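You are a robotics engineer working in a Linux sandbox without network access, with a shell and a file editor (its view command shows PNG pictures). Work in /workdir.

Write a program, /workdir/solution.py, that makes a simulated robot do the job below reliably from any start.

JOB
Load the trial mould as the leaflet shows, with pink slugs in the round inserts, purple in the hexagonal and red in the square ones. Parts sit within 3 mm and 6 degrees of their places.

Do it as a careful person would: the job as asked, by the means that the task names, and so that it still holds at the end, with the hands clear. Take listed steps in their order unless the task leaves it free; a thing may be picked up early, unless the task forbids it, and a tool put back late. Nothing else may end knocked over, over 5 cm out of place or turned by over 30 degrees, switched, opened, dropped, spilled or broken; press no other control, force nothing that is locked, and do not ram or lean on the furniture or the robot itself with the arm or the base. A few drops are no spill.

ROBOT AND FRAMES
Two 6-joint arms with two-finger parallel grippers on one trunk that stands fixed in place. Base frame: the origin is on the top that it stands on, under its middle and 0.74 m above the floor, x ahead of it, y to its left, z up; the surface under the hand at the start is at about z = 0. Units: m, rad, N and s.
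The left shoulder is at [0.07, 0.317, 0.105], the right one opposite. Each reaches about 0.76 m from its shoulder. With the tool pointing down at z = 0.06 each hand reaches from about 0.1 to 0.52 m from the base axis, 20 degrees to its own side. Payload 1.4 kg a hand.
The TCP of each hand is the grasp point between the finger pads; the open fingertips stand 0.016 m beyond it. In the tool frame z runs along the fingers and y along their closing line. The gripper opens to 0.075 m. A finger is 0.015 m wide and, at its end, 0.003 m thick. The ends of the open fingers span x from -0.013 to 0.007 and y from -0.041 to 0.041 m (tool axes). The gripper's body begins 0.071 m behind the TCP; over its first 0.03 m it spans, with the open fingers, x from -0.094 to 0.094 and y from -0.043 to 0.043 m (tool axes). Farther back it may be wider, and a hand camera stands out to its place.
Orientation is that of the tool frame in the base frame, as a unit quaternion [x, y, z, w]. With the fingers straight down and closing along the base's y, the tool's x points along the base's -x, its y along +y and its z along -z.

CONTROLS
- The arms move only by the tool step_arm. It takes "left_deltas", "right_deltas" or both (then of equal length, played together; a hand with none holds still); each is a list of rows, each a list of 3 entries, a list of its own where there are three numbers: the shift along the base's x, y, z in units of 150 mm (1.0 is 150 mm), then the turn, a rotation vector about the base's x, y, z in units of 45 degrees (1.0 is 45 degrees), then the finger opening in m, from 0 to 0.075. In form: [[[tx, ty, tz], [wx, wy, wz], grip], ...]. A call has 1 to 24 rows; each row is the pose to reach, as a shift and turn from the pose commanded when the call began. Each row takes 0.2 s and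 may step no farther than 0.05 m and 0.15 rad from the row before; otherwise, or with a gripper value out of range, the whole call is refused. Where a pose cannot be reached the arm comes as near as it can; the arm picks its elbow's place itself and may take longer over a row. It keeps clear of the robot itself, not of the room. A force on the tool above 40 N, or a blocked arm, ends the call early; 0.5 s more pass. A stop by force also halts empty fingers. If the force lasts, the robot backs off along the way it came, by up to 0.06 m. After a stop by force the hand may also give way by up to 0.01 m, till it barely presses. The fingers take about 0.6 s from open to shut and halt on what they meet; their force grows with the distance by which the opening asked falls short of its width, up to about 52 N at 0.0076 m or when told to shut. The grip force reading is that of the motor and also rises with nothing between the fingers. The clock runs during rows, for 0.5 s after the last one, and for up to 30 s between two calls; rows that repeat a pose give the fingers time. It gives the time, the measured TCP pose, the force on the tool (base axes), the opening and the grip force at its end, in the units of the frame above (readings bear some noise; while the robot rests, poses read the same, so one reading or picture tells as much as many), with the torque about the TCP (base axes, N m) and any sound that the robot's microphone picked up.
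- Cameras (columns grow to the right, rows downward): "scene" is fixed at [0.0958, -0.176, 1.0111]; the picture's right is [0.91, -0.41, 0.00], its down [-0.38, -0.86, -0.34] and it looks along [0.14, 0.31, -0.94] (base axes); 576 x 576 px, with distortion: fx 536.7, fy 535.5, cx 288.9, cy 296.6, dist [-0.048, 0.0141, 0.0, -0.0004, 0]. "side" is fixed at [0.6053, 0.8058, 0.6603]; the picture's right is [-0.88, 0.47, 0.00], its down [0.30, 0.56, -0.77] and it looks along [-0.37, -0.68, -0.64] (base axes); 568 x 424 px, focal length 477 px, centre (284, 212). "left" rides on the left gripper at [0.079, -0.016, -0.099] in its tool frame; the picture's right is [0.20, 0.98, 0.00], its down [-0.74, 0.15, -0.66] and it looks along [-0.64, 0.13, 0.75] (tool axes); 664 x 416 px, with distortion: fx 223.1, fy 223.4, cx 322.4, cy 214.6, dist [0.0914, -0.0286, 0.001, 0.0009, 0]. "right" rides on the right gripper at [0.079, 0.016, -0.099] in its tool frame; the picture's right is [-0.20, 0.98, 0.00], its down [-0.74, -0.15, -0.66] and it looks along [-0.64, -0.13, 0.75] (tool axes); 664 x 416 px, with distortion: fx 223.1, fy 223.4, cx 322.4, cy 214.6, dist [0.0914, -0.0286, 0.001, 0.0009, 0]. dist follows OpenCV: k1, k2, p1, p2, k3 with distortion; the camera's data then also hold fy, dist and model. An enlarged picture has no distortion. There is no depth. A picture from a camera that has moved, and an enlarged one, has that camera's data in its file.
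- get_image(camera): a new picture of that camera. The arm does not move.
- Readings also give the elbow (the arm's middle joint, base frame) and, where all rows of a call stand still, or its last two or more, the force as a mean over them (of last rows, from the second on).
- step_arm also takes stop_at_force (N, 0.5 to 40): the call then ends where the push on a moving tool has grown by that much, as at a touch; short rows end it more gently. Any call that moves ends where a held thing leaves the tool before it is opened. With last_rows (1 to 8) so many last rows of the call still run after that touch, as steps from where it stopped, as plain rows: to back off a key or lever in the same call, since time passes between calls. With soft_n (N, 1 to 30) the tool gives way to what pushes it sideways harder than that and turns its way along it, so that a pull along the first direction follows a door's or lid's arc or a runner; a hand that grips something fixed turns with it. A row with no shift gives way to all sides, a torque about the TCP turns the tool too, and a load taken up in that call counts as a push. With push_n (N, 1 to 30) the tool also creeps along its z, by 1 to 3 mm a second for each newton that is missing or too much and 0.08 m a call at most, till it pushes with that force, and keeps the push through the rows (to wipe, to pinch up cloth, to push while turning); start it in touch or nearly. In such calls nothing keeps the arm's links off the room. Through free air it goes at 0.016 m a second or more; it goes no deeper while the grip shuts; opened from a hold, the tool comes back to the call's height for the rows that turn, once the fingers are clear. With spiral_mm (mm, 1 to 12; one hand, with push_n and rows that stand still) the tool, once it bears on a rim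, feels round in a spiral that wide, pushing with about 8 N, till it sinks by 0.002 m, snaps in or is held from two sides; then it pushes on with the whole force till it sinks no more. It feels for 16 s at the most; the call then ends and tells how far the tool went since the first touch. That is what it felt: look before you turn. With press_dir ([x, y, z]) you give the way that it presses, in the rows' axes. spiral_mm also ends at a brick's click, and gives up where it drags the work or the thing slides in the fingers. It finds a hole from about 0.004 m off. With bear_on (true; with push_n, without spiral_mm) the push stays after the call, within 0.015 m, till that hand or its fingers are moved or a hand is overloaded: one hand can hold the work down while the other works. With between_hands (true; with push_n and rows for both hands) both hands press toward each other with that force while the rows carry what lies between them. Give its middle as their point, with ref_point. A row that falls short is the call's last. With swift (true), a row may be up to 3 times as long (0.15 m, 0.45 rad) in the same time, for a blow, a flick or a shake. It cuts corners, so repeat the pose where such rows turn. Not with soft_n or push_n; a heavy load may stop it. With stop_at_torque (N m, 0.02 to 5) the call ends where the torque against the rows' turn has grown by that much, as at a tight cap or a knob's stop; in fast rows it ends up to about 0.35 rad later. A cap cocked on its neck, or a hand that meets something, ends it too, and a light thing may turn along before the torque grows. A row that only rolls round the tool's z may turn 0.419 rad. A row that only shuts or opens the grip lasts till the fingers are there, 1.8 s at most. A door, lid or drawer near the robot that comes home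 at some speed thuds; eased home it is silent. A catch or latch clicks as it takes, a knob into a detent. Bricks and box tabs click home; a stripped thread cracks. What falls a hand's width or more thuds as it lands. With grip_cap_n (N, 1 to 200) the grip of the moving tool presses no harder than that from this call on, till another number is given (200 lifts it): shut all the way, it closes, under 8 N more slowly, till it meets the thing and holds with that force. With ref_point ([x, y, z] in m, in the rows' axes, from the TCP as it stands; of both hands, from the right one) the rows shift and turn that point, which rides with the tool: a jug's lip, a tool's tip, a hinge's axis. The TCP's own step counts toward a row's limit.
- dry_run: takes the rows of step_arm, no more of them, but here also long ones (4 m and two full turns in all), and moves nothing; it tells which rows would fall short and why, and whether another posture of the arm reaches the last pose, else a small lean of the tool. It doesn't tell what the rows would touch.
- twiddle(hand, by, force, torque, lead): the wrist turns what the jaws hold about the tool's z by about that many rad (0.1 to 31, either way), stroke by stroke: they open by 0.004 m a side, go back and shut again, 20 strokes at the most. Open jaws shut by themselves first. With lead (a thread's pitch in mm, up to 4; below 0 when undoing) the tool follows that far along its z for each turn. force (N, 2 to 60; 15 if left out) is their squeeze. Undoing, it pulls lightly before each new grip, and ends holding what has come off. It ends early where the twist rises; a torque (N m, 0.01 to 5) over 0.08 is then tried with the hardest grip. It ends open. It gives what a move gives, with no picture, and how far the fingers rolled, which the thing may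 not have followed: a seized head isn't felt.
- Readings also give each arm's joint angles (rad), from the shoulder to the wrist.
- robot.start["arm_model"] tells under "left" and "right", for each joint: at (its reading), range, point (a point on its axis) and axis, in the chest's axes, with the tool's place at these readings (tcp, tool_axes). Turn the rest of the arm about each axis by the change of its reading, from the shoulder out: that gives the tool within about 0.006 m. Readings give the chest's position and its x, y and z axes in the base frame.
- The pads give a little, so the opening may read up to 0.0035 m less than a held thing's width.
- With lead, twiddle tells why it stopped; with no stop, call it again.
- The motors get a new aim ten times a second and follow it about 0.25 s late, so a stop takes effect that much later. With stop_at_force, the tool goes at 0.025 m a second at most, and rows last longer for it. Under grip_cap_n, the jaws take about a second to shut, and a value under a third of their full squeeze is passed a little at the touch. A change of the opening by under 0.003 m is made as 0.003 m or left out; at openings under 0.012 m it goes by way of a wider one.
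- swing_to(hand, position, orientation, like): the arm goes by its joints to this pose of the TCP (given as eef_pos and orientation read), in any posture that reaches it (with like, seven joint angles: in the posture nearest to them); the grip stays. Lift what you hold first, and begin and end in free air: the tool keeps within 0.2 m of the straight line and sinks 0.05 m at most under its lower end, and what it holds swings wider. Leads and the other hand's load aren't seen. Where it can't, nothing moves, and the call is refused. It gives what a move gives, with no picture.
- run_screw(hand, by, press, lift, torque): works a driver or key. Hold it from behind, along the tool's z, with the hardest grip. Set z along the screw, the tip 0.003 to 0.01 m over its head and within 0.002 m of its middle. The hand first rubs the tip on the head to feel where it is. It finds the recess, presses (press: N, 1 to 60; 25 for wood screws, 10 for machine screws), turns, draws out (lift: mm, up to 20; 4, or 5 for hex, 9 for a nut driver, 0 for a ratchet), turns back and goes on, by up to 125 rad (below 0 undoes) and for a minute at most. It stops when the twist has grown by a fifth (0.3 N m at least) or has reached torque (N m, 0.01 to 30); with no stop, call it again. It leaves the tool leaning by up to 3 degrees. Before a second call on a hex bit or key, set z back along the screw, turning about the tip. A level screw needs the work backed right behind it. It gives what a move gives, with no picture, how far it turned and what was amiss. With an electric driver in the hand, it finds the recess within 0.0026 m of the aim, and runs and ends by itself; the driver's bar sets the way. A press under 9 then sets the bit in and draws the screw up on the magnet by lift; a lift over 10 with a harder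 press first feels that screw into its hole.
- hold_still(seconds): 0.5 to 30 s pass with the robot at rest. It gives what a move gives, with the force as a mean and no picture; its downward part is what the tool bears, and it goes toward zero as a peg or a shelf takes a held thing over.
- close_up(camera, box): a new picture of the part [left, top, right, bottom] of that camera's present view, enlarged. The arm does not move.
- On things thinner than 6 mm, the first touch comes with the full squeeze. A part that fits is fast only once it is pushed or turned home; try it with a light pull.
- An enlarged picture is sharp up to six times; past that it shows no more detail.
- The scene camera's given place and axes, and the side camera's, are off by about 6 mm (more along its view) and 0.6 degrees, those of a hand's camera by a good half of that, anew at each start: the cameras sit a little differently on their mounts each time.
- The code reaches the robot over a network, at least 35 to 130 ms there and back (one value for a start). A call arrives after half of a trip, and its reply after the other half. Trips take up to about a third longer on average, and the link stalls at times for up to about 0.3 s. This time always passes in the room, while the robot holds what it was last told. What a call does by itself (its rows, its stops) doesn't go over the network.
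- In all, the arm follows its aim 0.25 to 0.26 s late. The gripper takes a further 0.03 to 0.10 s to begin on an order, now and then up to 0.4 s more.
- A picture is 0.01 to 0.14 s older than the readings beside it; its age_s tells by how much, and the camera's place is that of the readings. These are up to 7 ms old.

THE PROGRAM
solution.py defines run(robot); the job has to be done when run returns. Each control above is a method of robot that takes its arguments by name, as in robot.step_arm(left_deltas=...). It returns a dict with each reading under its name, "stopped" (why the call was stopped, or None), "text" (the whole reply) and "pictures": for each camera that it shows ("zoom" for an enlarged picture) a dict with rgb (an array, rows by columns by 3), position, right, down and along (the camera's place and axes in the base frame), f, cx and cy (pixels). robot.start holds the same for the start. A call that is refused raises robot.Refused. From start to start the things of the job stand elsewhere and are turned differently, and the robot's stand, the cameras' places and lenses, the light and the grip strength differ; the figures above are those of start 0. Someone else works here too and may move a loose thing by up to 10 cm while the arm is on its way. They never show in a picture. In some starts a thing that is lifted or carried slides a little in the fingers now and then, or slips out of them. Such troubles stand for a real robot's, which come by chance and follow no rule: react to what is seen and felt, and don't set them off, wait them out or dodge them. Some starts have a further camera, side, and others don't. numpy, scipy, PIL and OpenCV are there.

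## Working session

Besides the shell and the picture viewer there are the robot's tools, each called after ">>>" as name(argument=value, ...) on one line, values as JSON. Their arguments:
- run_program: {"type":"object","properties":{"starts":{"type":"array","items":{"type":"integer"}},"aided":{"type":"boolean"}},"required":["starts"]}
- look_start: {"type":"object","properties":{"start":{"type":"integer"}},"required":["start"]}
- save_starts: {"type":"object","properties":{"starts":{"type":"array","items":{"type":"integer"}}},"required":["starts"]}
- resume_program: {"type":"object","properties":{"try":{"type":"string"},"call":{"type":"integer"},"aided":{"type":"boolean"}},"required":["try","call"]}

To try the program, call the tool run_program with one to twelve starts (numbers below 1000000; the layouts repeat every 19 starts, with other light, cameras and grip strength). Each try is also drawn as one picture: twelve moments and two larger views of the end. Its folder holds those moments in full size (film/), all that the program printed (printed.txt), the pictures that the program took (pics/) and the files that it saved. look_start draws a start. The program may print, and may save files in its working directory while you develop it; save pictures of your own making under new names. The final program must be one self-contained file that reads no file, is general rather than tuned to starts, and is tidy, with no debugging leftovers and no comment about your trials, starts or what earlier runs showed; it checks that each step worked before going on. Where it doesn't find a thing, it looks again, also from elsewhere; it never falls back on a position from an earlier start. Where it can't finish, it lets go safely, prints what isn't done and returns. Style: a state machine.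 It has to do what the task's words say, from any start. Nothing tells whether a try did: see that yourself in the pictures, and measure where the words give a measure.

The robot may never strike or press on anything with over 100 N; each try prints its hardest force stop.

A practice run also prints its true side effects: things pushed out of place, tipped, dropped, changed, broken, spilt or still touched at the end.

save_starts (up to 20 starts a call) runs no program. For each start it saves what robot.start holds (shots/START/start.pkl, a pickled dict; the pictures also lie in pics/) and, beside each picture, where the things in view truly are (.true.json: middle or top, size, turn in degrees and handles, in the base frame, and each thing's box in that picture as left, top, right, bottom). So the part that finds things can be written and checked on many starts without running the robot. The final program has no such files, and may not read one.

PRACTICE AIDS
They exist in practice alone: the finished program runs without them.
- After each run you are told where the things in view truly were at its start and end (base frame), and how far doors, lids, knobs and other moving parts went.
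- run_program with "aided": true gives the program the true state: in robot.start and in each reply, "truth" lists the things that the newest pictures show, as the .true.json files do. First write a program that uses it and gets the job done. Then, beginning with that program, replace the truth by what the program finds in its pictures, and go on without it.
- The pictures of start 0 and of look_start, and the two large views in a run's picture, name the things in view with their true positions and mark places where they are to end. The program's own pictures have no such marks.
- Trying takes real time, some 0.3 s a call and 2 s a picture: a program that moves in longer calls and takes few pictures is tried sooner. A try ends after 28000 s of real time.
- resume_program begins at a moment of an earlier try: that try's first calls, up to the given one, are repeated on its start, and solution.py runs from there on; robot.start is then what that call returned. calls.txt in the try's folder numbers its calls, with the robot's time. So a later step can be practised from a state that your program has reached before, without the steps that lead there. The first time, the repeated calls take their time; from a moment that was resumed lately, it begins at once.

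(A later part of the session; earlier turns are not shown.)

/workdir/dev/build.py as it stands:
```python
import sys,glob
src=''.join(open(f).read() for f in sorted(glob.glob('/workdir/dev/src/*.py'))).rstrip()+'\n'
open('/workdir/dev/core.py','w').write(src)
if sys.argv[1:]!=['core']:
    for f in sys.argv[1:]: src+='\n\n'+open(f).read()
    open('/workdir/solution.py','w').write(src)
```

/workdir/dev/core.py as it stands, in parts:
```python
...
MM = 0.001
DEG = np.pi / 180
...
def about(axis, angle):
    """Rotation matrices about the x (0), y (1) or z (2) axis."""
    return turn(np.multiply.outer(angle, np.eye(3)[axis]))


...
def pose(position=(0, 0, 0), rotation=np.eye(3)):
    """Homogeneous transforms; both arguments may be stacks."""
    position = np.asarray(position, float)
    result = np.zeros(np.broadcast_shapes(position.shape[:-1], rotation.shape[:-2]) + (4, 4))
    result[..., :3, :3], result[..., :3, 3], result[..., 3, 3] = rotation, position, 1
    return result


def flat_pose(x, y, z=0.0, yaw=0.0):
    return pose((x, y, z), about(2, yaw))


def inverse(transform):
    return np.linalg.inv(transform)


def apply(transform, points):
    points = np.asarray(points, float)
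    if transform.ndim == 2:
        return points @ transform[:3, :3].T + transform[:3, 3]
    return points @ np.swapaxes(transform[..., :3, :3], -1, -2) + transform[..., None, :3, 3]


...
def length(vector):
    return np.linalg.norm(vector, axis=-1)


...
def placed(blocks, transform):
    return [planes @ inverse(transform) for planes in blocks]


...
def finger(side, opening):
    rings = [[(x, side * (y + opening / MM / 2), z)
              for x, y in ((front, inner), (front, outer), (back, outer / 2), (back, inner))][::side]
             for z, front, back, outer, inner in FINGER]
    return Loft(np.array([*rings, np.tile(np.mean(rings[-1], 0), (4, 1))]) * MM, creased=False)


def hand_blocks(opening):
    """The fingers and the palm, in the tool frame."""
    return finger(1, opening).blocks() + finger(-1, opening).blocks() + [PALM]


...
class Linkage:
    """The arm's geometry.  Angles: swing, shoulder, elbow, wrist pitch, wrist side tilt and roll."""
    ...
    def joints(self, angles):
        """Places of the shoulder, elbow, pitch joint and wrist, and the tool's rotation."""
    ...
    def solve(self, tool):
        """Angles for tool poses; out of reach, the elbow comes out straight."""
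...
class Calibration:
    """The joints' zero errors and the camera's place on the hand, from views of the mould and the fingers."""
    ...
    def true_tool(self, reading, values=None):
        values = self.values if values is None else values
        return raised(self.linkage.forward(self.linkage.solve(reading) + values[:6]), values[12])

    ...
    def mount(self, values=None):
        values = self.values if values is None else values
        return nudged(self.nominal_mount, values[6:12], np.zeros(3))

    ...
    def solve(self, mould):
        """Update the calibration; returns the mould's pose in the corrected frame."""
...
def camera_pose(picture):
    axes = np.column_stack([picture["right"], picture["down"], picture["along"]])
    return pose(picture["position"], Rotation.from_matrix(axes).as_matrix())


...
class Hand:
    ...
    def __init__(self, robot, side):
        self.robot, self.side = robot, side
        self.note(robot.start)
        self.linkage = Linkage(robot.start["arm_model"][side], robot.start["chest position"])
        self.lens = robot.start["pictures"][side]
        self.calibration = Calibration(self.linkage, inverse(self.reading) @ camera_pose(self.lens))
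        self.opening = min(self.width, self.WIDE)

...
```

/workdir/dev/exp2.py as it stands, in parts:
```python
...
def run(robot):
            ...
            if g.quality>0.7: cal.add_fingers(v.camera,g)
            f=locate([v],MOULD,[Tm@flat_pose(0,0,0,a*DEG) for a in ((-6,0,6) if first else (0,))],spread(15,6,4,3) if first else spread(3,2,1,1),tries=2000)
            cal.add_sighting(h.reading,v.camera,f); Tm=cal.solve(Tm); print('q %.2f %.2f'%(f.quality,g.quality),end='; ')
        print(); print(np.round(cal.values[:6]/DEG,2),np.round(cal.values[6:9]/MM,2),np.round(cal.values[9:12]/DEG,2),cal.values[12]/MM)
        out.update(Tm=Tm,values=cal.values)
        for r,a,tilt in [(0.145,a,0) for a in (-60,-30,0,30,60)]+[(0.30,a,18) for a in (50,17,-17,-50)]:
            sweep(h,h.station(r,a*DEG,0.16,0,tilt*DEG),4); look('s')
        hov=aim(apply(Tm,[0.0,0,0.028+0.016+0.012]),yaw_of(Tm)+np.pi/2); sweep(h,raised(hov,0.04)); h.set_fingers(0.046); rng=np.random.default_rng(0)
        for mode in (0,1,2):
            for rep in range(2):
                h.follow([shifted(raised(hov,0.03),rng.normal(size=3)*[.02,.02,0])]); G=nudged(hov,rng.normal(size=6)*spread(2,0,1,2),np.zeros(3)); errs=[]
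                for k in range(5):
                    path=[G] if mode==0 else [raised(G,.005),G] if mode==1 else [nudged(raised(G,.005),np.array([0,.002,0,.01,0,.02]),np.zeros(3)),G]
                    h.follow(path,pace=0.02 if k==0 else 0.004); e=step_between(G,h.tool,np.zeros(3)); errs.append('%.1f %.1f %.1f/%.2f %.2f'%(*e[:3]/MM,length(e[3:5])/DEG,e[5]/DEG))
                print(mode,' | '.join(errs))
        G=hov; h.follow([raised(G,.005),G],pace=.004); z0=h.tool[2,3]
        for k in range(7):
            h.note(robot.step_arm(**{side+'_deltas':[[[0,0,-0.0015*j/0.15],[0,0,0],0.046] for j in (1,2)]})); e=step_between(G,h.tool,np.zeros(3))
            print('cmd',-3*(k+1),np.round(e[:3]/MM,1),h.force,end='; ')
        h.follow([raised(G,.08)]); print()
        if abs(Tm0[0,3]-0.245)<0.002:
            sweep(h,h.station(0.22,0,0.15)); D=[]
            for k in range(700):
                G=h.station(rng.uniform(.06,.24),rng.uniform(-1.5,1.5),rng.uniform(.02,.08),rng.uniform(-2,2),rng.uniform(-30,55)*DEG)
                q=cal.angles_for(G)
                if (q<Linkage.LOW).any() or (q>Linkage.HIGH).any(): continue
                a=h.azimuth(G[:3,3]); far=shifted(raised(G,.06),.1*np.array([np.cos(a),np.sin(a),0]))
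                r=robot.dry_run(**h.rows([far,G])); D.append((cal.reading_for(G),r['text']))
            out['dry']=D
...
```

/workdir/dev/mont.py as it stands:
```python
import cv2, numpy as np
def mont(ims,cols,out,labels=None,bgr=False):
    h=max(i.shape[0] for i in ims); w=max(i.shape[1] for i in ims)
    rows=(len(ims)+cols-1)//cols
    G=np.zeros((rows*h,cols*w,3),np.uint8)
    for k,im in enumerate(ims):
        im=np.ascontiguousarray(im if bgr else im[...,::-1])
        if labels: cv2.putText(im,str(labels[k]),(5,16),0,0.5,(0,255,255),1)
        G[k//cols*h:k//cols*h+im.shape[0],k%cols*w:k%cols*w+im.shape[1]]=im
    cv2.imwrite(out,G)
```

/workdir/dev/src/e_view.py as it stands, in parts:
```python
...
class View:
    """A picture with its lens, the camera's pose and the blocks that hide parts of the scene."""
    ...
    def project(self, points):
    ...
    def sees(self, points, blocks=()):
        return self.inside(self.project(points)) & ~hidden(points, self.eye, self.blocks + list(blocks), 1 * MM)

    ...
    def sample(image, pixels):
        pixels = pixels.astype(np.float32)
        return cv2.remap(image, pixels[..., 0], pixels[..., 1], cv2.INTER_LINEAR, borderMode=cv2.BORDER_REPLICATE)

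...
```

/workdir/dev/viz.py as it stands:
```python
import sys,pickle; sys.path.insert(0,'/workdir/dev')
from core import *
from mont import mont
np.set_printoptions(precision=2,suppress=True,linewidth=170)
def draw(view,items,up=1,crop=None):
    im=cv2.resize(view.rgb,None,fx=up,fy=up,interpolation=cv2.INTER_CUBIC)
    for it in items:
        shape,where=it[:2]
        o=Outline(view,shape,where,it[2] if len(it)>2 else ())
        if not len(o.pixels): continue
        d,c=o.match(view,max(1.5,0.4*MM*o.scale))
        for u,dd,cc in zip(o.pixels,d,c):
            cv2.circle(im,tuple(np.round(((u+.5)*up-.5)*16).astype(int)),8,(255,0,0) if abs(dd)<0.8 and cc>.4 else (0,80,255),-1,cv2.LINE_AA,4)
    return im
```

```bash
cd /workdir; cat > dev/l1.py <<'E'
from viz import *
import re,collections
o=pickle.load(open('runs/009_start1/log.pkl','rb')); D=o['dry']
print(len(D)); c=collections.Counter(re.sub(r'[-\d.]+','#',t) for _,t in D)
for k,n in c.most_common(12): print(n,k[:400])
print(o['start']['arm_model']['right']); print(vars(Linkage(o['start']['arm_model']['right'],o['start']['chest position'])))
E
python3 dev/l1.py; sed -i 's/if abs(Tm0\[0,3\]-0.245)<0.002:/if False:/; s/for mode in (0,1,2):/for mode in (0,1):/; s/for rep in range(2):/for rep in range(1):/; s/for k in range(7):/for k in range(5):/' dev/exp2.py; python3 dev/build.py dev/exp2.py
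```

```text
608
332 every row is in reach
112 right hand would fall short: row # (row #: the arm would meet the robot's body; short by # m and # rad; no clear posture reaches the last pose from here)
99 right hand would fall short: row # (row #: the arm would meet the robot's body; short by # m and # rad; no clear posture reaches the last pose from here; it does with the tool turned by [#, #, #] rad about the base axes)
25 right hand would fall short: row # (row #: joint # at its end (# is at the shoulder); short by # m and # rad; another posture of the arm reaches the last pose)
21 right hand would fall short: row #, # (row #: joint # at its end (# is at the shoulder); short by # m and # rad; another posture of the arm reaches the last pose)
5 right hand would fall short: row # (row #: the arm would meet the robot's body; short by # m and # rad; another posture of the arm reaches the last pose)
4 right hand would fall short: row #, # (row #: joint # at its end (# is at the shoulder); short by # m and # rad; no clear posture reaches the last pose from here)
4 right hand would fall short: row #, # (row #: the arm would meet the robot's body; short by # m and # rad; no clear posture reaches the last pose from here)
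3 right hand would fall short: row #, # (row #: joint # at its end (# is at the shoulder); short by # m and # rad; no clear posture reaches the last pose from here; it does with the tool turned by [#, #, #] rad about the base axes)
2 right hand would fall short: row #, # (row #: the arm would meet the robot's body; short by # m and # rad; another posture of the arm reaches the last pose)
1 right hand would fall short: row #, # (row #: the arm would meet the robot's body; short by # m and # rad; no clear posture reaches the last pose from here; it does with the tool turned by [#, #, #] rad about the base axes)
{'at': [0.00454, 0.43406, 0.0, 1.27112, 1.43588, 1.56573, 0.00803], 'range': [[-2.58309, 3.01942], [-1.53589, 2.05949], [0.0, 0.0], [0.03491, 3.05433], [-1.53589, 1.53589], [0.03491, 3.10669], [-2.05949, 2.05949]], 'point': [[0.06, -0.3, -0.0409], [0.08, -0.2999, 0.0], [0.08, -0.2999, 0.0], [0.191, -0.2994, 0.2396], [0.4418, -0.2982, 0.2662], [0.4814, -0.2981, 0.1922], [0.4419, -0.2981, 0.1569]], 'axis': [[0.0, 0.0, 1.0], [-0.0046, 1.0, 0.0], [0.0, 0.0, 0.0], [-0.0046, 1.0, 0.0], [-0.0046, 1.0, 0.0], [-1.0, -0.0046, -0.0006], [0.0006, 0.0051, -1.0]], 'slides': [False, False, False, False, False, False, False], 'tcp': [0.398, -0.2972, 0.0259], 'tool_axes': [[-1.0, 0.0034, -0.0006], [0.0034, 1.0, 0.0051], [0.0006, 0.0051, -1.0]]}
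{'foot': array([ 0.06, -0.3 ,  0.  ]), 'shoulder': array([0.02, 0.  , 0.1 ]), 'upper': np.float64(0.26406326893379173), 'fore': np.float64(0.2522095160774074), 'crank': np.float64(0.23982794893369475), 'drop': np.float64(0.0740237998652335), 'tool': array([0.04, 0.  , 0.17])}
```

>>> run_program(starts=[7,8,15,22,31], aided=true)

```text
start 7: the program ran to its end; ended at 71 s after 56 calls; force stops 0; side effects: none; picture: runs/010_start7/film.png
truly, at the start (base frame, m): mould base middle [0.281, -0.307, 0.014], turned -83.0 degrees; round insert middle [0.163, -0.257, 0.014], turned -80.0 degrees; silicone slug middle [0.191, -0.585, 0.015], turned -107.0 degrees; hexagonal insert middle [0.13, -0.049, 0.014], turned -47.0 degrees; round insert middle [0.453, 0.01, 0.014], turned -104.0 degrees; silicone slug middle [0.254, -0.548, 0.015], turned -107.0 degrees; silicone slug middle [0.222, -0.482, 0.015], turned -107.0 degrees; square insert middle [0.365, -0.069, 0.014], turned -50.0 degrees; silicone slug middle [0.239, -0.599, 0.015], turned -107.0 degrees; square insert middle [0.195, -0.075, 0.014], turned -117.0 degrees; silicone slug middle [0.206, -0.533, 0.015], turned -107.0 degrees; guide pin middle [0.467, -0.096, 0.041], turned -93.0 degrees; hexagonal insert middle [0.269, -0.12, 0.014], turned -119.0 degrees; guide pin middle [0.464, -0.144, 0.041], turned -93.0 degrees; guide pin middle [0.462, -0.192, 0.041], turned -93.0 degrees; guide pin middle [0.459, -0.24, 0.041], turned -93.0 degrees
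truly, at the end (base frame, m): mould base middle [0.281, -0.307, 0.014], turned -83.0 degrees; round insert middle [0.163, -0.257, 0.014], turned -80.0 degrees; silicone slug middle [0.191, -0.585, 0.015], turned -107.0 degrees; hexagonal insert middle [0.13, -0.049, 0.014], turned -47.0 degrees; round insert middle [0.453, 0.01, 0.014], turned -104.0 degrees; silicone slug middle [0.254, -0.548, 0.015], turned -107.0 degrees; silicone slug middle [0.222, -0.482, 0.015], turned -107.0 degrees; square insert middle [0.365, -0.069, 0.014], turned -50.0 degrees; silicone slug middle [0.239, -0.599, 0.015], turned -107.0 degrees; square insert middle [0.195, -0.075, 0.014], turned -117.0 degrees; silicone slug middle [0.206, -0.533, 0.015], turned -107.0 degrees; guide pin middle [0.467, -0.096, 0.041], turned -93.0 degrees; hexagonal insert middle [0.269, -0.12, 0.014], turned -119.0 degrees; guide pin middle [0.464, -0.144, 0.041], turned -93.0 degrees; guide pin middle [0.462, -0.192, 0.041], turned -93.0 degrees; guide pin middle [0.459, -0.24, 0.041], turned -93.0 degrees
q 0.73 0.79; q 0.73 0.83; q 0.66 0.79; q 0.72 0.85; q 0.76 0.80; q 0.76 0.85; q 0.77 0.83; 
[ 0.   -0.51  0.06 -1.53  0.49  1.98] [-0.35 -0.94 -2.03] [0.29 0.01 0.1 ] 1.162944772833402
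0 0.8 -1.3 -0.4/0.09 0.04 | 0.6 0.1 0.3/0.15 -0.20 | -1.1 -0.5 0.1/0.15 -0.20 | -1.1 0.2 0.4/0.17 0.14 | -1.0 -0.0 0.5/0.17 0.14
1 0.5 0.1 -2.3/0.27 -0.10 | -0.4 0.5 0.9/0.32 -0.21 | 0.6 -0.9 0.2/0.31 0.24 | -0.0 1.1 -1.0/0.17 0.13 | -0.4 0.1 0.4/0.05 0.25
cmd -3 [0.2 0.6 3.3] [-0.9  0.4  0.8]; cmd -6 [0.4 0.8 6.7] [ 0.5 -0.4  1.9]; cmd -9 [0.1 1.  8.9] [ 1.4 -0.2  0.9]; cmd -12 [ 0.5  0.4 10.8] [ 3.   0.4 11.7]; cmd -15 [ 0.7  0.  11.2] [ 4.4  1.2 17.7];

start 8: the program ran to its end; ended at 68 s after 56 calls; force stops 0; side effects: none; picture: runs/010_start8/film.png
truly, at the start (base frame, m): mould base middle [0.238, 0.362, 0.014], turned -93.0 degrees; round insert middle [0.259, 0.567, 0.014], turned -78.0 degrees; silicone slug middle [0.12, 0.041, 0.015], turned -83.0 degrees; hexagonal insert middle [0.075, 0.637, 0.014], turned -42.0 degrees; round insert middle [0.289, 0.689, 0.014], turned -79.0 degrees; silicone slug middle [0.163, 0.1, 0.015], turned -83.0 degrees; silicone slug middle [0.107, 0.148, 0.015], turned -83.0 degrees; square insert middle [0.148, 0.499, 0.014], turned -87.0 degrees; silicone slug middle [0.17, 0.047, 0.015], turned -83.0 degrees; square insert middle [0.072, 0.495, 0.014], turned -122.0 degrees; silicone slug middle [0.113, 0.094, 0.015], turned -83.0 degrees; guide pin middle [0.448, 0.631, 0.041], turned -101.0 degrees; hexagonal insert middle [0.295, 0.512, 0.014], turned -102.0 degrees; guide pin middle [0.439, 0.584, 0.041], turned -101.0 degrees; guide pin middle [0.43, 0.537, 0.041], turned -101.0 degrees; guide pin middle [0.421, 0.49, 0.041], turned -101.0 degrees
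truly, at the end (base frame, m): mould base middle [0.238, 0.362, 0.014], turned -93.0 degrees; round insert middle [0.259, 0.567, 0.014], turned -78.0 degrees; silicone slug middle [0.12, 0.041, 0.015], turned -83.0 degrees; hexagonal insert middle [0.075, 0.637, 0.014], turned -42.0 degrees; round insert middle [0.289, 0.689, 0.014], turned -79.0 degrees; silicone slug middle [0.163, 0.1, 0.015], turned -83.0 degrees; silicone slug middle [0.107, 0.148, 0.015], turned -83.0 degrees; square insert middle [0.148, 0.499, 0.014], turned -87.0 degrees; silicone slug middle [0.17, 0.047, 0.015], turned -83.0 degrees; square insert middle [0.072, 0.495, 0.014], turned -122.0 degrees; silicone slug middle [0.113, 0.094, 0.015], turned -83.0 degrees; guide pin middle [0.448, 0.631, 0.041], turned -101.0 degrees; hexagonal insert middle [0.295, 0.512, 0.014], turned -102.0 degrees; guide pin middle [0.439, 0.584, 0.041], turned -101.0 degrees; guide pin middle [0.43, 0.537, 0.041], turned -101.0 degrees; guide pin middle [0.421, 0.49, 0.041], turned -101.0 degrees
q 0.71 0.81; q 0.72 0.80; q 0.68 0.81; q 0.70 0.83; q 0.73 0.79; q 0.72 0.85; q 0.69 0.83; 
[-0.    0.43 -0.83 -1.31 -0.68  2.53] [-2.33 -0.35 -3.86] [0.51 0.31 0.43] 1.1473413780319124
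0 -1.0 0.0 -2.3/0.04 -0.07 | 0.8 -0.2 0.4/0.19 -0.19 | 0.1 0.3 0.1/0.14 0.27 | -0.2 -0.5 1.0/0.18 -0.19 | -0.3 -0.3 0.1/0.18 -0.19
1 1.2 0.2 -1.7/0.35 0.06 | 0.8 -0.6 -1.0/0.16 0.17 | 0.8 -0.4 0.0/0.13 0.06 | -0.2 0.8 1.3/0.11 -0.06 | -0.2 -0.0 -1.0/0.17 -0.06
cmd -3 [1.  0.1 2.7] [ 1.1 -1.1  0.1]; cmd -6 [0.4 0.3 6.1] [-0.9  0.7  1.6]; cmd -9 [0.5 0.  8.2] [0.4 0.5 1.6]; cmd -12 [ 0.   1.1 10.8] [1.3 1.3 6.3]; cmd -15 [ 0.6  1.2 11.5] [ 4.   0.3 18.1];

start 15: the program ran to its end; ended at 77 s after 56 calls; force stops 0; side effects: none; picture: runs/010_start15/film.png
truly, at the start (base frame, m): mould base middle [0.281, 0.412, 0.014], turned -78.0 degrees; round insert middle [0.154, 0.511, 0.014], turned -89.0 degrees; silicone slug middle [0.156, 0.122, 0.015], turned -88.0 degrees; hexagonal insert middle [0.335, 0.711, 0.014], turned -64.0 degrees; round insert middle [0.308, 0.65, 0.014], turned -116.0 degrees; silicone slug middle [0.205, 0.178, 0.015], turned -88.0 degrees; silicone slug middle [0.153, 0.23, 0.015], turned -88.0 degrees; square insert middle [0.371, 0.655, 0.014], turned -93.0 degrees; silicone slug middle [0.206, 0.124, 0.015], turned -88.0 degrees; square insert middle [0.176, 0.61, 0.014], turned -100.0 degrees; silicone slug middle [0.155, 0.176, 0.015], turned -88.0 degrees; guide pin middle [0.486, 0.709, 0.041], turned -103.0 degrees; hexagonal insert middle [0.313, 0.562, 0.014], turned -91.0 degrees; guide pin middle [0.475, 0.662, 0.041], turned -103.0 degrees; guide pin middle [0.463, 0.615, 0.041], turned -103.0 degrees; guide pin middle [0.452, 0.568, 0.041], turned -103.0 degrees
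truly, at the end (base frame, m): mould base middle [0.281, 0.412, 0.014], turned -78.0 degrees; round insert middle [0.154, 0.511, 0.014], turned -89.0 degrees; silicone slug middle [0.156, 0.122, 0.015], turned -88.0 degrees; hexagonal insert middle [0.335, 0.711, 0.014], turned -64.0 degrees; round insert middle [0.308, 0.65, 0.014], turned -116.0 degrees; silicone slug middle [0.205, 0.178, 0.015], turned -88.0 degrees; silicone slug middle [0.153, 0.23, 0.015], turned -88.0 degrees; square insert middle [0.371, 0.655, 0.014], turned -93.0 degrees; silicone slug middle [0.206, 0.124, 0.015], turned -88.0 degrees; square insert middle [0.176, 0.61, 0.014], turned -100.0 degrees; silicone slug middle [0.155, 0.176, 0.015], turned -88.0 degrees; guide pin middle [0.486, 0.709, 0.041], turned -103.0 degrees; hexagonal insert middle [0.313, 0.562, 0.014], turned -91.0 degrees; guide pin middle [0.475, 0.662, 0.041], turned -103.0 degrees; guide pin middle [0.463, 0.615, 0.041], turned -103.0 degrees; guide pin middle [0.452, 0.568, 0.041], turned -103.0 degrees
q 0.73 0.81; q 0.71 0.82; q 0.70 0.81; q 0.70 0.80; q 0.70 0.83; q 0.67 0.84; q 0.76 0.81; 
[-0.   -0.23  0.73  1.41 -2.15  1.66] [0.3  2.39 2.98] [ 0.19  0.16 -0.06] 1.4819112611297738
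0 0.5 0.9 -0.4/0.06 -0.12 | 0.7 0.7 -0.2/0.06 -0.12 | 0.2 -0.2 0.4/0.18 0.11 | 0.1 -0.2 0.4/0.18 0.11 | -0.8 0.6 -0.5/0.14 -0.23
1 0.9 -0.1 -1.8/0.31 0.08 | 0.4 -0.4 0.8/0.37 0.32 | 0.7 -0.0 -0.2/0.37 -0.02 | -0.5 0.7 0.1/0.33 -0.13 | -0.1 0.3 -0.1/0.22 -0.14
cmd -3 [ 0.5 -1.2  3.1] [-0.3 -0.6  0.8]; cmd -6 [ 0.2 -1.5  5.6] [-0.9 -0.6  1.1]; cmd -9 [-0.4 -1.1  8.7] [-0.2 -1.   0.9]; cmd -12 [-0.7 -0.7 11.1] [ 1.6 -0.2  5.6]; cmd -15 [-0.5 -1.2 11.6] [ 4.   1.6 13.1];

start 22: the program ran to its end; ended at 68 s after 56 calls; force stops 0; side effects: none; picture: runs/010_start22/film.png
truly, at the start (base frame, m): mould base middle [0.213, -0.347, 0.014], turned -77.0 degrees; round insert middle [0.113, -0.199, 0.014], turned -78.0 degrees; silicone slug middle [0.158, -0.634, 0.015], turned -101.0 degrees; hexagonal insert middle [0.12, -0.056, 0.014], turned -76.0 degrees; round insert middle [0.182, -0.124, 0.014], turned -128.0 degrees; silicone slug middle [0.217, -0.591, 0.015], turned -101.0 degrees; silicone slug middle [0.179, -0.528, 0.015], turned -101.0 degrees; square insert middle [0.339, -0.115, 0.014], turned -56.0 degrees; silicone slug middle [0.207, -0.644, 0.015], turned -101.0 degrees; square insert middle [0.25, -0.107, 0.014], turned -123.0 degrees; silicone slug middle [0.168, -0.581, 0.015], turned -101.0 degrees; guide pin middle [0.448, -0.028, 0.041], turned -100.0 degrees; hexagonal insert middle [0.32, -0.201, 0.014], turned -94.0 degrees; guide pin middle [0.439, -0.075, 0.041], turned -100.0 degrees; guide pin middle [0.431, -0.123, 0.041], turned -100.0 degrees; guide pin middle [0.422, -0.17, 0.041], turned -100.0 degrees
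truly, at the end (base frame, m): mould base middle [0.213, -0.347, 0.014], turned -77.0 degrees; round insert middle [0.113, -0.199, 0.014], turned -78.0 degrees; silicone slug middle [0.158, -0.634, 0.015], turned -101.0 degrees; hexagonal insert middle [0.12, -0.056, 0.014], turned -76.0 degrees; round insert middle [0.182, -0.124, 0.014], turned -128.0 degrees; silicone slug middle [0.217, -0.591, 0.015], turned -101.0 degrees; silicone slug middle [0.179, -0.528, 0.015], turned -101.0 degrees; square insert middle [0.339, -0.115, 0.014], turned -56.0 degrees; silicone slug middle [0.207, -0.644, 0.015], turned -101.0 degrees; square insert middle [0.25, -0.107, 0.014], turned -123.0 degrees; silicone slug middle [0.168, -0.581, 0.015], turned -101.0 degrees; guide pin middle [0.448, -0.028, 0.041], turned -100.0 degrees; hexagonal insert middle [0.32, -0.201, 0.014], turned -94.0 degrees; guide pin middle [0.439, -0.075, 0.041], turned -100.0 degrees; guide pin middle [0.431, -0.123, 0.041], turned -100.0 degrees; guide pin middle [0.422, -0.17, 0.041], turned -100.0 degrees
q 0.78 0.86; q 0.75 0.85; q 0.76 0.83; q 0.78 0.86; q 0.79 0.85; q 0.77 0.86; q 0.80 0.86; 
[-0.   -0.35 -0.29 -2.29 -1.71  2.72] [-0.74 -5.58  6.14] [0.2  0.23 0.02] 0.8974721911998911
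0 0.1 -0.7 -0.7/0.33 0.05 | 0.1 0.4 0.6/0.01 -0.17 | 0.2 0.5 0.6/0.01 -0.17 | 0.3 0.0 0.2/0.16 -0.06 | -0.7 -0.1 -0.3/0.16 0.18
1 0.9 -2.1 -2.6/0.16 -0.08 | 0.2 0.3 0.0/0.17 -0.32 | -1.0 0.4 0.2/0.08 0.38 | 0.5 0.4 0.8/0.26 0.15 | -0.7 0.4 -0.3/0.27 0.04
cmd -3 [0.6 0.9 3.1] [ 0.2 -1.   1.2]; cmd -6 [0.6 1.1 5.9] [-0.3 -0.9  1.9]; cmd -9 [0.1 0.8 9.9] [-0.2  0.5  1.3]; cmd -12 [-0.5  0.7 11.7] [ 1.4 -0.2  8.6]; cmd -15 [-0.1  0.3 12.1] [ 3.8  0.2 20.8];

start 31: the program ran to its end; ended at 66 s after 56 calls; force stops 0; side effects: none; picture: runs/010_start31/film.png
truly, at the start (base frame, m): mould base middle [0.228, -0.36, 0.014], turned -96.0 degrees; round insert middle [0.164, -0.194, 0.014], turned -72.0 degrees; silicone slug middle [0.175, -0.654, 0.015], turned -96.0 degrees; hexagonal insert middle [0.182, -0.099, 0.014], turned -56.0 degrees; round insert middle [0.272, -0.068, 0.014], turned -77.0 degrees; silicone slug middle [0.231, -0.606, 0.015], turned -96.0 degrees; silicone slug middle [0.187, -0.546, 0.015], turned -96.0 degrees; square insert middle [0.291, -0.125, 0.014], turned -95.0 degrees; silicone slug middle [0.224, -0.659, 0.015], turned -96.0 degrees; square insert middle [0.081, -0.151, 0.014], turned -127.0 degrees; silicone slug middle [0.181, -0.6, 0.015], turned -96.0 degrees; guide pin middle [0.435, -0.017, 0.041], turned -102.0 degrees; hexagonal insert middle [0.356, -0.292, 0.014], turned -63.0 degrees; guide pin middle [0.425, -0.064, 0.041], turned -102.0 degrees; guide pin middle [0.414, -0.111, 0.041], turned -102.0 degrees; guide pin middle [0.404, -0.158, 0.041], turned -102.0 degrees
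truly, at the end (base frame, m): mould base middle [0.228, -0.36, 0.014], turned -96.0 degrees; round insert middle [0.164, -0.194, 0.014], turned -72.0 degrees; silicone slug middle [0.175, -0.654, 0.015], turned -96.0 degrees; hexagonal insert middle [0.182, -0.099, 0.014], turned -56.0 degrees; round insert middle [0.272, -0.068, 0.014], turned -77.0 degrees; silicone slug middle [0.231, -0.606, 0.015], turned -96.0 degrees; silicone slug middle [0.187, -0.546, 0.015], turned -96.0 degrees; square insert middle [0.291, -0.125, 0.014], turned -95.0 degrees; silicone slug middle [0.224, -0.659, 0.015], turned -96.0 degrees; square insert middle [0.081, -0.151, 0.014], turned -127.0 degrees; silicone slug middle [0.181, -0.6, 0.015], turned -96.0 degrees; guide pin middle [0.435, -0.017, 0.041], turned -102.0 degrees; hexagonal insert middle [0.356, -0.292, 0.014], turned -63.0 degrees; guide pin middle [0.425, -0.064, 0.041], turned -102.0 degrees; guide pin middle [0.414, -0.111, 0.041], turned -102.0 degrees; guide pin middle [0.404, -0.158, 0.041], turned -102.0 degrees
q 0.72 0.84; q 0.72 0.82; q 0.73 0.85; q 0.72 0.83; q 0.75 0.81; q 0.76 0.85; q 0.72 0.84; 
[ 0.   -0.46  0.22 -0.08 -0.26  0.71] [-1.35 -0.35  1.25] [0.08 0.03 0.04] 0.28055647305509435
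0 -0.9 0.4 0.7/0.18 -0.27 | -0.4 -0.5 0.7/0.28 -0.16 | -0.1 -0.4 -0.1/0.14 -0.27 | 0.0 -0.6 -0.1/0.21 -0.04 | 0.0 -0.7 -0.1/0.21 -0.04
1 -0.6 -0.2 -2.1/0.41 -0.13 | 0.3 0.8 -0.6/0.32 -0.13 | 0.4 0.9 0.5/0.32 -0.13 | -0.1 -0.4 0.6/0.12 -0.02 | 0.2 0.9 0.2/0.01 -0.13
cmd -3 [-1.  -0.5  3.4] [1.  1.1 1.2]; cmd -6 [-0.6 -0.6  6. ] [-0.3 -1.6  0.5]; cmd -9 [-0.3 -0.1  8.8] [ 0.3 -0.7  0.8]; cmd -12 [-0.5 -0.9 11.1] [0.6 1.1 3.5]; cmd -15 [-0.1 -0.9 11.8] [ 3.8  0.8 17.2];
```

```bash
cd /workdir; cat > dev/l1.py <<'E'
from viz import *
import re,collections
o=pickle.load(open('runs/009_start1/log.pkl','rb')); D=o['dry']; lk=Linkage(o['start']['arm_model']['right'],o['start']['chest position'])
G=np.array([g for g,t in D]); ok=np.array(['every row' in t for g,t in D]); body=np.array(["body" in t for g,t in D]); use=ok|body
jt=[(np.round(lk.solve(g),2),t[:90]) for g,t in D if 'at its end' in t]; print(*jt[:6],sep='\n')
def clear(p,R=0,H=0.1):
    d=p-lk.foot; return np.hypot(length(d[...,:2]),np.maximum(d[...,2]-H,0))
best=[]
for H in (0.06,0.1,0.14,0.2):
  for x in range(-100,121,10):
    for z in range(-220,21,10):
      for y in (0,16,-16):
        c=clear(apply(G,[[x*MM,y*MM,z*MM]])[:,0],H=H); th=c[ok].min(); best.append(((c[body]<th).sum(),H,x,y,z,round(th,4)))
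best.sort(reverse=True); print(body.sum(),best[:5])
left=body.copy()
for it in range(5):
    b=[]
    for H in (0.06,0.1,0.14,0.2):
      for x in range(-100,121,10):
        for z in range(-220,21,10):
          for y in (0,16,-16,40,-40):
            c=clear(apply(G,[[x*MM,y*MM,z*MM]])[:,0],H=H); th=c[ok].min(); b.append(((c[left]<th).sum(),H,x,y,z,th))
    n,H,x,y,z,th=max(b); left&=~(clear(apply(G,[[x*MM,y*MM,z*MM]])[:,0],H=H)<th); print(n,H,x,y,z,round(th,4),left.sum())
ims=[]
for r,idx in (('010_start8',(0,8,10,12,13,15)),('010_start22',(0,8,12))):
    o=pickle.load(open(f'runs/{r}/log.pkl','rb')); ims+=[o['log'][i][1]['rgb'] for i in idx]
mont(ims,3,'pics/a.png')
E
python3 dev/l1.py
```

```text
(array([ 0.67,  0.33,  2.08,  1.19, -0.26,  0.47]), 'right hand would fall short: row 1 (row 1: joint 4 at its end (1 is at the shoulder); shor')
(array([-1.32, -0.12,  2.27,  1.14, -0.43, -1.88]), 'right hand would fall short: row 1, 2 (row 1: joint 4 at its end (1 is at the shoulder); s')
(array([-0.73, -0.09,  2.17,  1.31,  0.11, -0.49]), 'right hand would fall short: row 1 (row 1: joint 4 at its end (1 is at the shoulder); shor')
(array([-0.88,  0.19,  2.07,  1.3 , -0.03,  0.03]), 'right hand would fall short: row 1 (row 1: joint 4 at its end (1 is at the shoulder); shor')
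(array([ 1.35,  0.17,  2.25,  1.24, -0.02,  0.  ]), 'right hand would fall short: row 1, 2 (row 1: joint 4 at its end (1 is at the shoulder); s')
(array([ 1.31, -0.33,  2.33,  1.31,  0.29,  1.99]), 'right hand would fall short: row 1, 2 (row 1: joint 4 at its end (1 is at the shoulder); s')
223 [(np.int64(119), 0.2, 0, 16, -70, np.float64(0.0989)), (np.int64(119), 0.14, 0, 16, -70, np.float64(0.0989)), (np.int64(118), 0.2, 0, 16, -60, np.float64(0.1001)), (np.int64(118), 0.14, 0, 16, -60, np.float64(0.1001)), (np.int64(118), 0.1, 0, 16, -50, np.float64(0.101))]
119 0.2 0 16 -70 0.0989 104
37 0.2 110 16 -100 0.0532 67
19 0.1 -10 -40 -70 0.08 48
6 0.2 0 16 20 0.0985 42
5 0.1 100 40 -60 0.0511 37
```

View /workdir/pics/a.png

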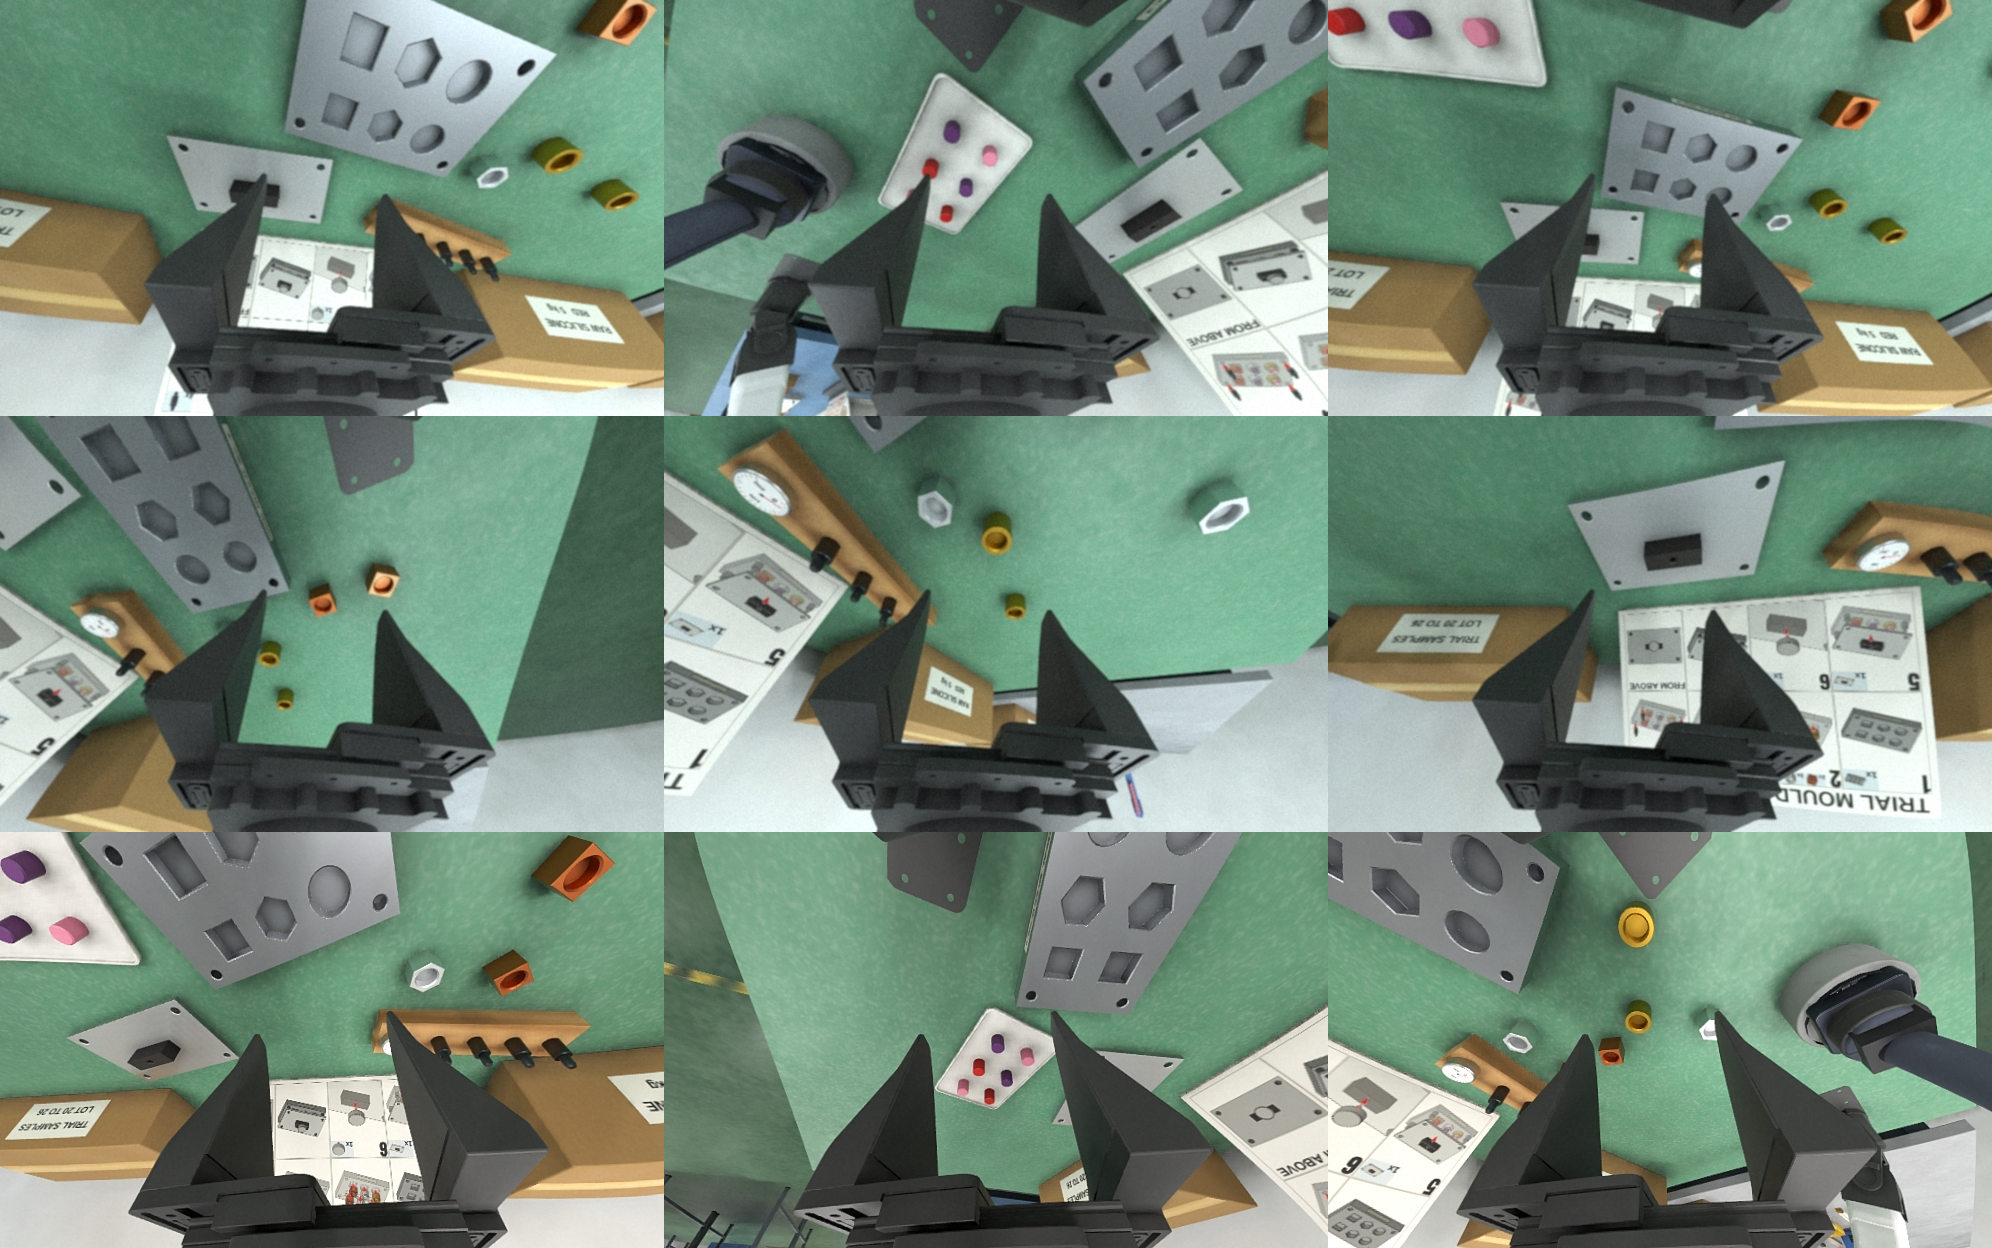

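```bash
cd /workdir; cat > dev/l1.py <<'E'
from viz import *
o=pickle.load(open('runs/009_start1/log.pkl','rb')); D=o['dry']; lk=Linkage(o['start']['arm_model']['right'],o['start']['chest position'])
G=np.array([g for g,t in D]); ok=np.array(['every row' in t for g,t in D]); body=np.array(["body" in t for g,t in D])
w=0.046
P=np.vstack([finger(s,w).rings.reshape(-1,3) for s in (1,-1)]+[np.array([(x,y,z) for x in (-94,-50,0,12) for y in(-43,0,43) for z in (-71,-101)])*MM,np.array([(79+a,16+b,-99+c) for a in(-18,18) for b in (-18,18) for c in (-18,18)])*MM,
  np.array([(-44+35*np.cos(a),35*np.sin(a),z) for a in np.arange(8)*np.pi/4 for z in (-130,-170,-200)])*MM,np.array([(x,16,-110) for x in (20,50)])*MM])
W=apply(G,P)-lk.foot; q=lk.solve(G); Wl=np.einsum('nij,nkj->nki',about(2,-q[:,0]),W)
pl,_=lk.joints(q)
def seg(p,a,b):
    t=np.clip(((p-a[:,None])*(b-a)[:,None]).sum(2)/((b-a)**2).sum(1)[:,None],0,1); return length(p-a[:,None]-t[...,None]*(b-a)[:,None]).min(1)
up=seg(W+lk.foot,pl[0],pl[1])
for H in (0.07,0.1,0.13):
  for cx in (0,0.01,0.02):
    c=np.hypot(length(Wl[...,:2]-[cx,0]),np.maximum(W[...,2]-H,0)).min(1)
    print(H,cx,'ok',np.percentile(c[ok],[0,2,10])*1e3,'body',np.percentile(c[body],[70,80,90,95,100])*1e3)
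c=np.hypot(length(Wl[...,:2]-[0.01,0]),np.maximum(W[...,2]-.1,0)).min(1)
print('upper ok',np.percentile(up[ok],[0,2,10])*1e3)
for i in np.argsort(-c*body)[:22]: print('%.0f up %.0f'%(c[i]*1e3,up[i]*1e3),(G[i,:3,3]-lk.foot)*1e3,q[i],'low %.0f'%(W[i,:,2].min()*1e3),D[i][1][28:40])
E
python3 dev/l1.py
```

```text
0.07 0 ok [46.17 64.19 79.04] body [ 64.03  73.08  83.37  91.96 191.44]
0.07 0.01 ok [38.33 57.55 71.16] body [ 58.12  65.38  76.36  83.46 181.45]
0.07 0.02 ok [31.73 51.22 62.87] body [ 52.18  58.16  69.45  79.16 171.45]
0.1 0 ok [44.31 58.56 72.39] body [ 54.6   63.99  71.91  87.25 189.8 ]
0.1 0.01 ok [38.33 49.12 64.35] body [ 47.99  56.09  64.5   78.47 180.  ]
0.1 0.02 ok [31.73 40.97 56.43] body [ 40.72  49.01  55.7   70.   170.22]
0.13 0 ok [39.86 53.96 69.02] body [ 48.02  59.21  71.64  87.25 189.7 ]
0.13 0.01 ok [38.33 46.59 59.65] body [ 41.35  49.76  61.77  78.47 179.89]
0.13 0.02 ok [31.73 39.41 51.69] body [ 33.29  41.12  53.57  70.   170.1 ]
upper ok [32.01 38.87 54.09]
180 up 169 [ 44.84 227.84  19.27] [ 1.54  0.03  2.23  1.05 -0.47 -1.9 ] low 2  row 2 (row 
172 up 162 [ 19.69 228.83  26.68] [ 1.37 -0.08  2.29  0.97 -0.1  -1.7 ] low 9  row 2 (row 
156 up 146 [ 24.67 232.05  32.62] [ 1.72 -0.22  2.42  0.74 -0.59 -1.2 ] low 16  row 1 (row 
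154 up 145 [ 17.06 211.43  34.31] [ 1.64 -0.08  2.26  0.96  0.04  1.  ] low 18  row 1, 2 (r
132 up 122 [ 41.78 184.25  23.64] [ 1.65  0.02  2.28  1.   -0.15  0.81] low 7  row 2 (row 
112 up 106 [ 40.05 165.39  27.31] [ 1.82 -0.22  2.49  0.97 -0.24  1.24] low 10  row 2 (row 
96 up 72 [ 38.2  156.08  45.35] [ 1.59  0.03  2.22  1.17 -0.13  0.46] low 29  row 2 (row 
90 up 82 [  53.81 -136.26   38.1 ] [-1.82 -0.35  2.55  1.07  0.28 -1.24] low 20  row 2 (row 
90 up 80 [ 12.83 141.06  66.93] [ 1.87 -0.32  2.36  1.21 -0.12  0.92] low 50  row 1, 2 (r
86 up 77 [ 34.57 140.34  51.84] [ 1.74 -0.38  2.45  1.27 -0.59 -1.9 ] low 35  row 1 (row 
83 up 81 [ 29.45 147.17  34.82] [ 1.92 -0.37  2.55  1.15 -0.72 -1.84] low 19  row 2 (row 
79 up 72 [  26.79 -131.82   30.38] [-1.72 -0.45  2.56  1.07  0.02 -1.31] low 14  row 2 (row 
75 up 70 [ 71.59 112.93  37.01] [ 1.72 -0.31  2.57  1.09 -0.32  1.03] low 20  row 2 (row 
75 up 70 [  21.31 -130.4    32.34] [-0.75 -0.37  2.59  1.07 -0.26  1.11] low 15  row 2 (row 
74 up 63 [ 43.59 113.72  71.29] [ 1.85 -0.25  2.39  1.29 -0.27  0.75] low 54  row 2 (row 
68 up 64 [ 44.04 118.67  22.06] [ 1.42 -0.47  2.58  1.01  0.08  1.08] low 5  row 2 (row 
67 up 63 [102.78 142.96  68.16] [ 1.47 -0.99  2.74  0.76 -0.73 -0.73] low 40  row 2 (row 
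67 up 60 [ 20.97 123.61  23.45] [ 1.5  -0.52  2.59  1.    0.15  1.01] low 6  row 2 (row 
66 up 19 [ 64.43 -76.46  59.05] [-0.88 -0.19  2.35  1.26 -0.   -0.03] low 42  row 2 (row 
66 up 14 [ 28.71 -97.43  78.77] [-1.19 -0.44  2.36  1.28 -0.01  0.18] low 62  row 2 (row 
65 up 56 [ 53.61 -95.31  47.96] [-0.38 -0.12  2.45  1.22 -0.28  0.58] low 31  row 2 (row 
65 up 70 [ 26.79 202.15  66.28] [ 1.74 -0.96  2.78  0.51 -0.47 -0.41] low 40  row 2 (row 
```

```bash
cd /workdir; cat > dev/sv.py <<'E'
from viz import *
import glob
def load(r):
    o=pickle.load(open(f'runs/{r}/log.pkl','rb')); S=o['start']; sd=o['side']; lk=Linkage(S['arm_model'][sd],S['chest position'])
    import json
    j=json.load(open(f'runs/{r}/pics/000_{sd}.json')) if 0 else None
    p=o['log'][0][1]; st=int(r.split('start')[1])
    S0=pickle.load(open(f'shots/{ {"left":0,"right":1}[sd] }/start.pkl','rb'))
    rd=pose(S0[sd+'_eef_pos'],Rotation.from_quat(S0[sd+'_orientation']).as_matrix())
    cal=Calibration(lk,inverse(rd)@camera_pose(S0['pictures'][sd])); cal.values=o['values']; views=[]
    for tag,p,w in o['log']:
        tool=cal.true_tool(camera_pose(p)@inverse(cal.nominal_mount)); v=View(p,tool@cal.mount(),placed(hand_blocks(w),tool)); v.tag=tag; v.tool=tool; views.append(v)
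    E=o['Tm']@inverse(o['Tm0'])
    things=[(t['name'],E@flat_pose(*t['centre'][:2],t['foot_top_z'][0],t['yaw']*DEG),t['size'][2]) for t in o['truth']]
    return o,cal,views,things
RUNS=['009_start1']+['010_start%d'%s for s in (7,8,15,22,31)]
E
cat > dev/l1.py <<'E'
from sv import *
import matplotlib; matplotlib.use('Agg'); import matplotlib.pyplot as plt
fig,ax=plt.subplots(2,3,figsize=(18,11))
for r,a in zip(RUNS,ax.ravel()):
    o,cal,views,things=load(r); X=[]
    for v in views[8:]:
        X.append(v.rgb[::7,::7].reshape(-1,3)[::3])
    X=np.vstack(X).astype(float); f=lambda c:np.log((c[:,[0,2]]+8)/(c[:,[1]]+8))
    a.scatter(*f(X).T,c=X/255,s=2,alpha=.3)
    for n,W,h in things:
        if n=='mould base': continue
        rad={'s':.005,'g':.005}.get(n[0],.013) if n[:2]!='sq' else .013; ang=np.arange(8)*np.pi/4
        for v in views[8:]:
            P=apply(W,np.c_[rad*np.cos(ang),rad*np.sin(ang),np.full(8,h if n[0]!='g' else .035)]); ok=v.sees(P)
            if ok.all():
                c=np.median(View.sample(v.rgb,v.project(P)[None])[0],0)[None].astype(float); a.scatter(*f(c).T,c=c/255,s=50,edgecolors='k',marker={'ro':'o','he':'h','sq':'s','si':'^','gu':'x'}[n[:2]])
    a.set_xlim(-.7,1.8); a.set_ylim(-1.8,.8); a.grid()
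plt.tight_layout(); plt.savefig('pics/a.png',dpi=90)
E
python3 dev/l1.py 2>&1 | tail -3
```

```text
    import matplotlib; matplotlib.use('Agg'); import matplotlib.pyplot as plt
    ^^^^^^^^^^^^^^^^^
ModuleNotFoundError: No module named 'matplotlib'
```

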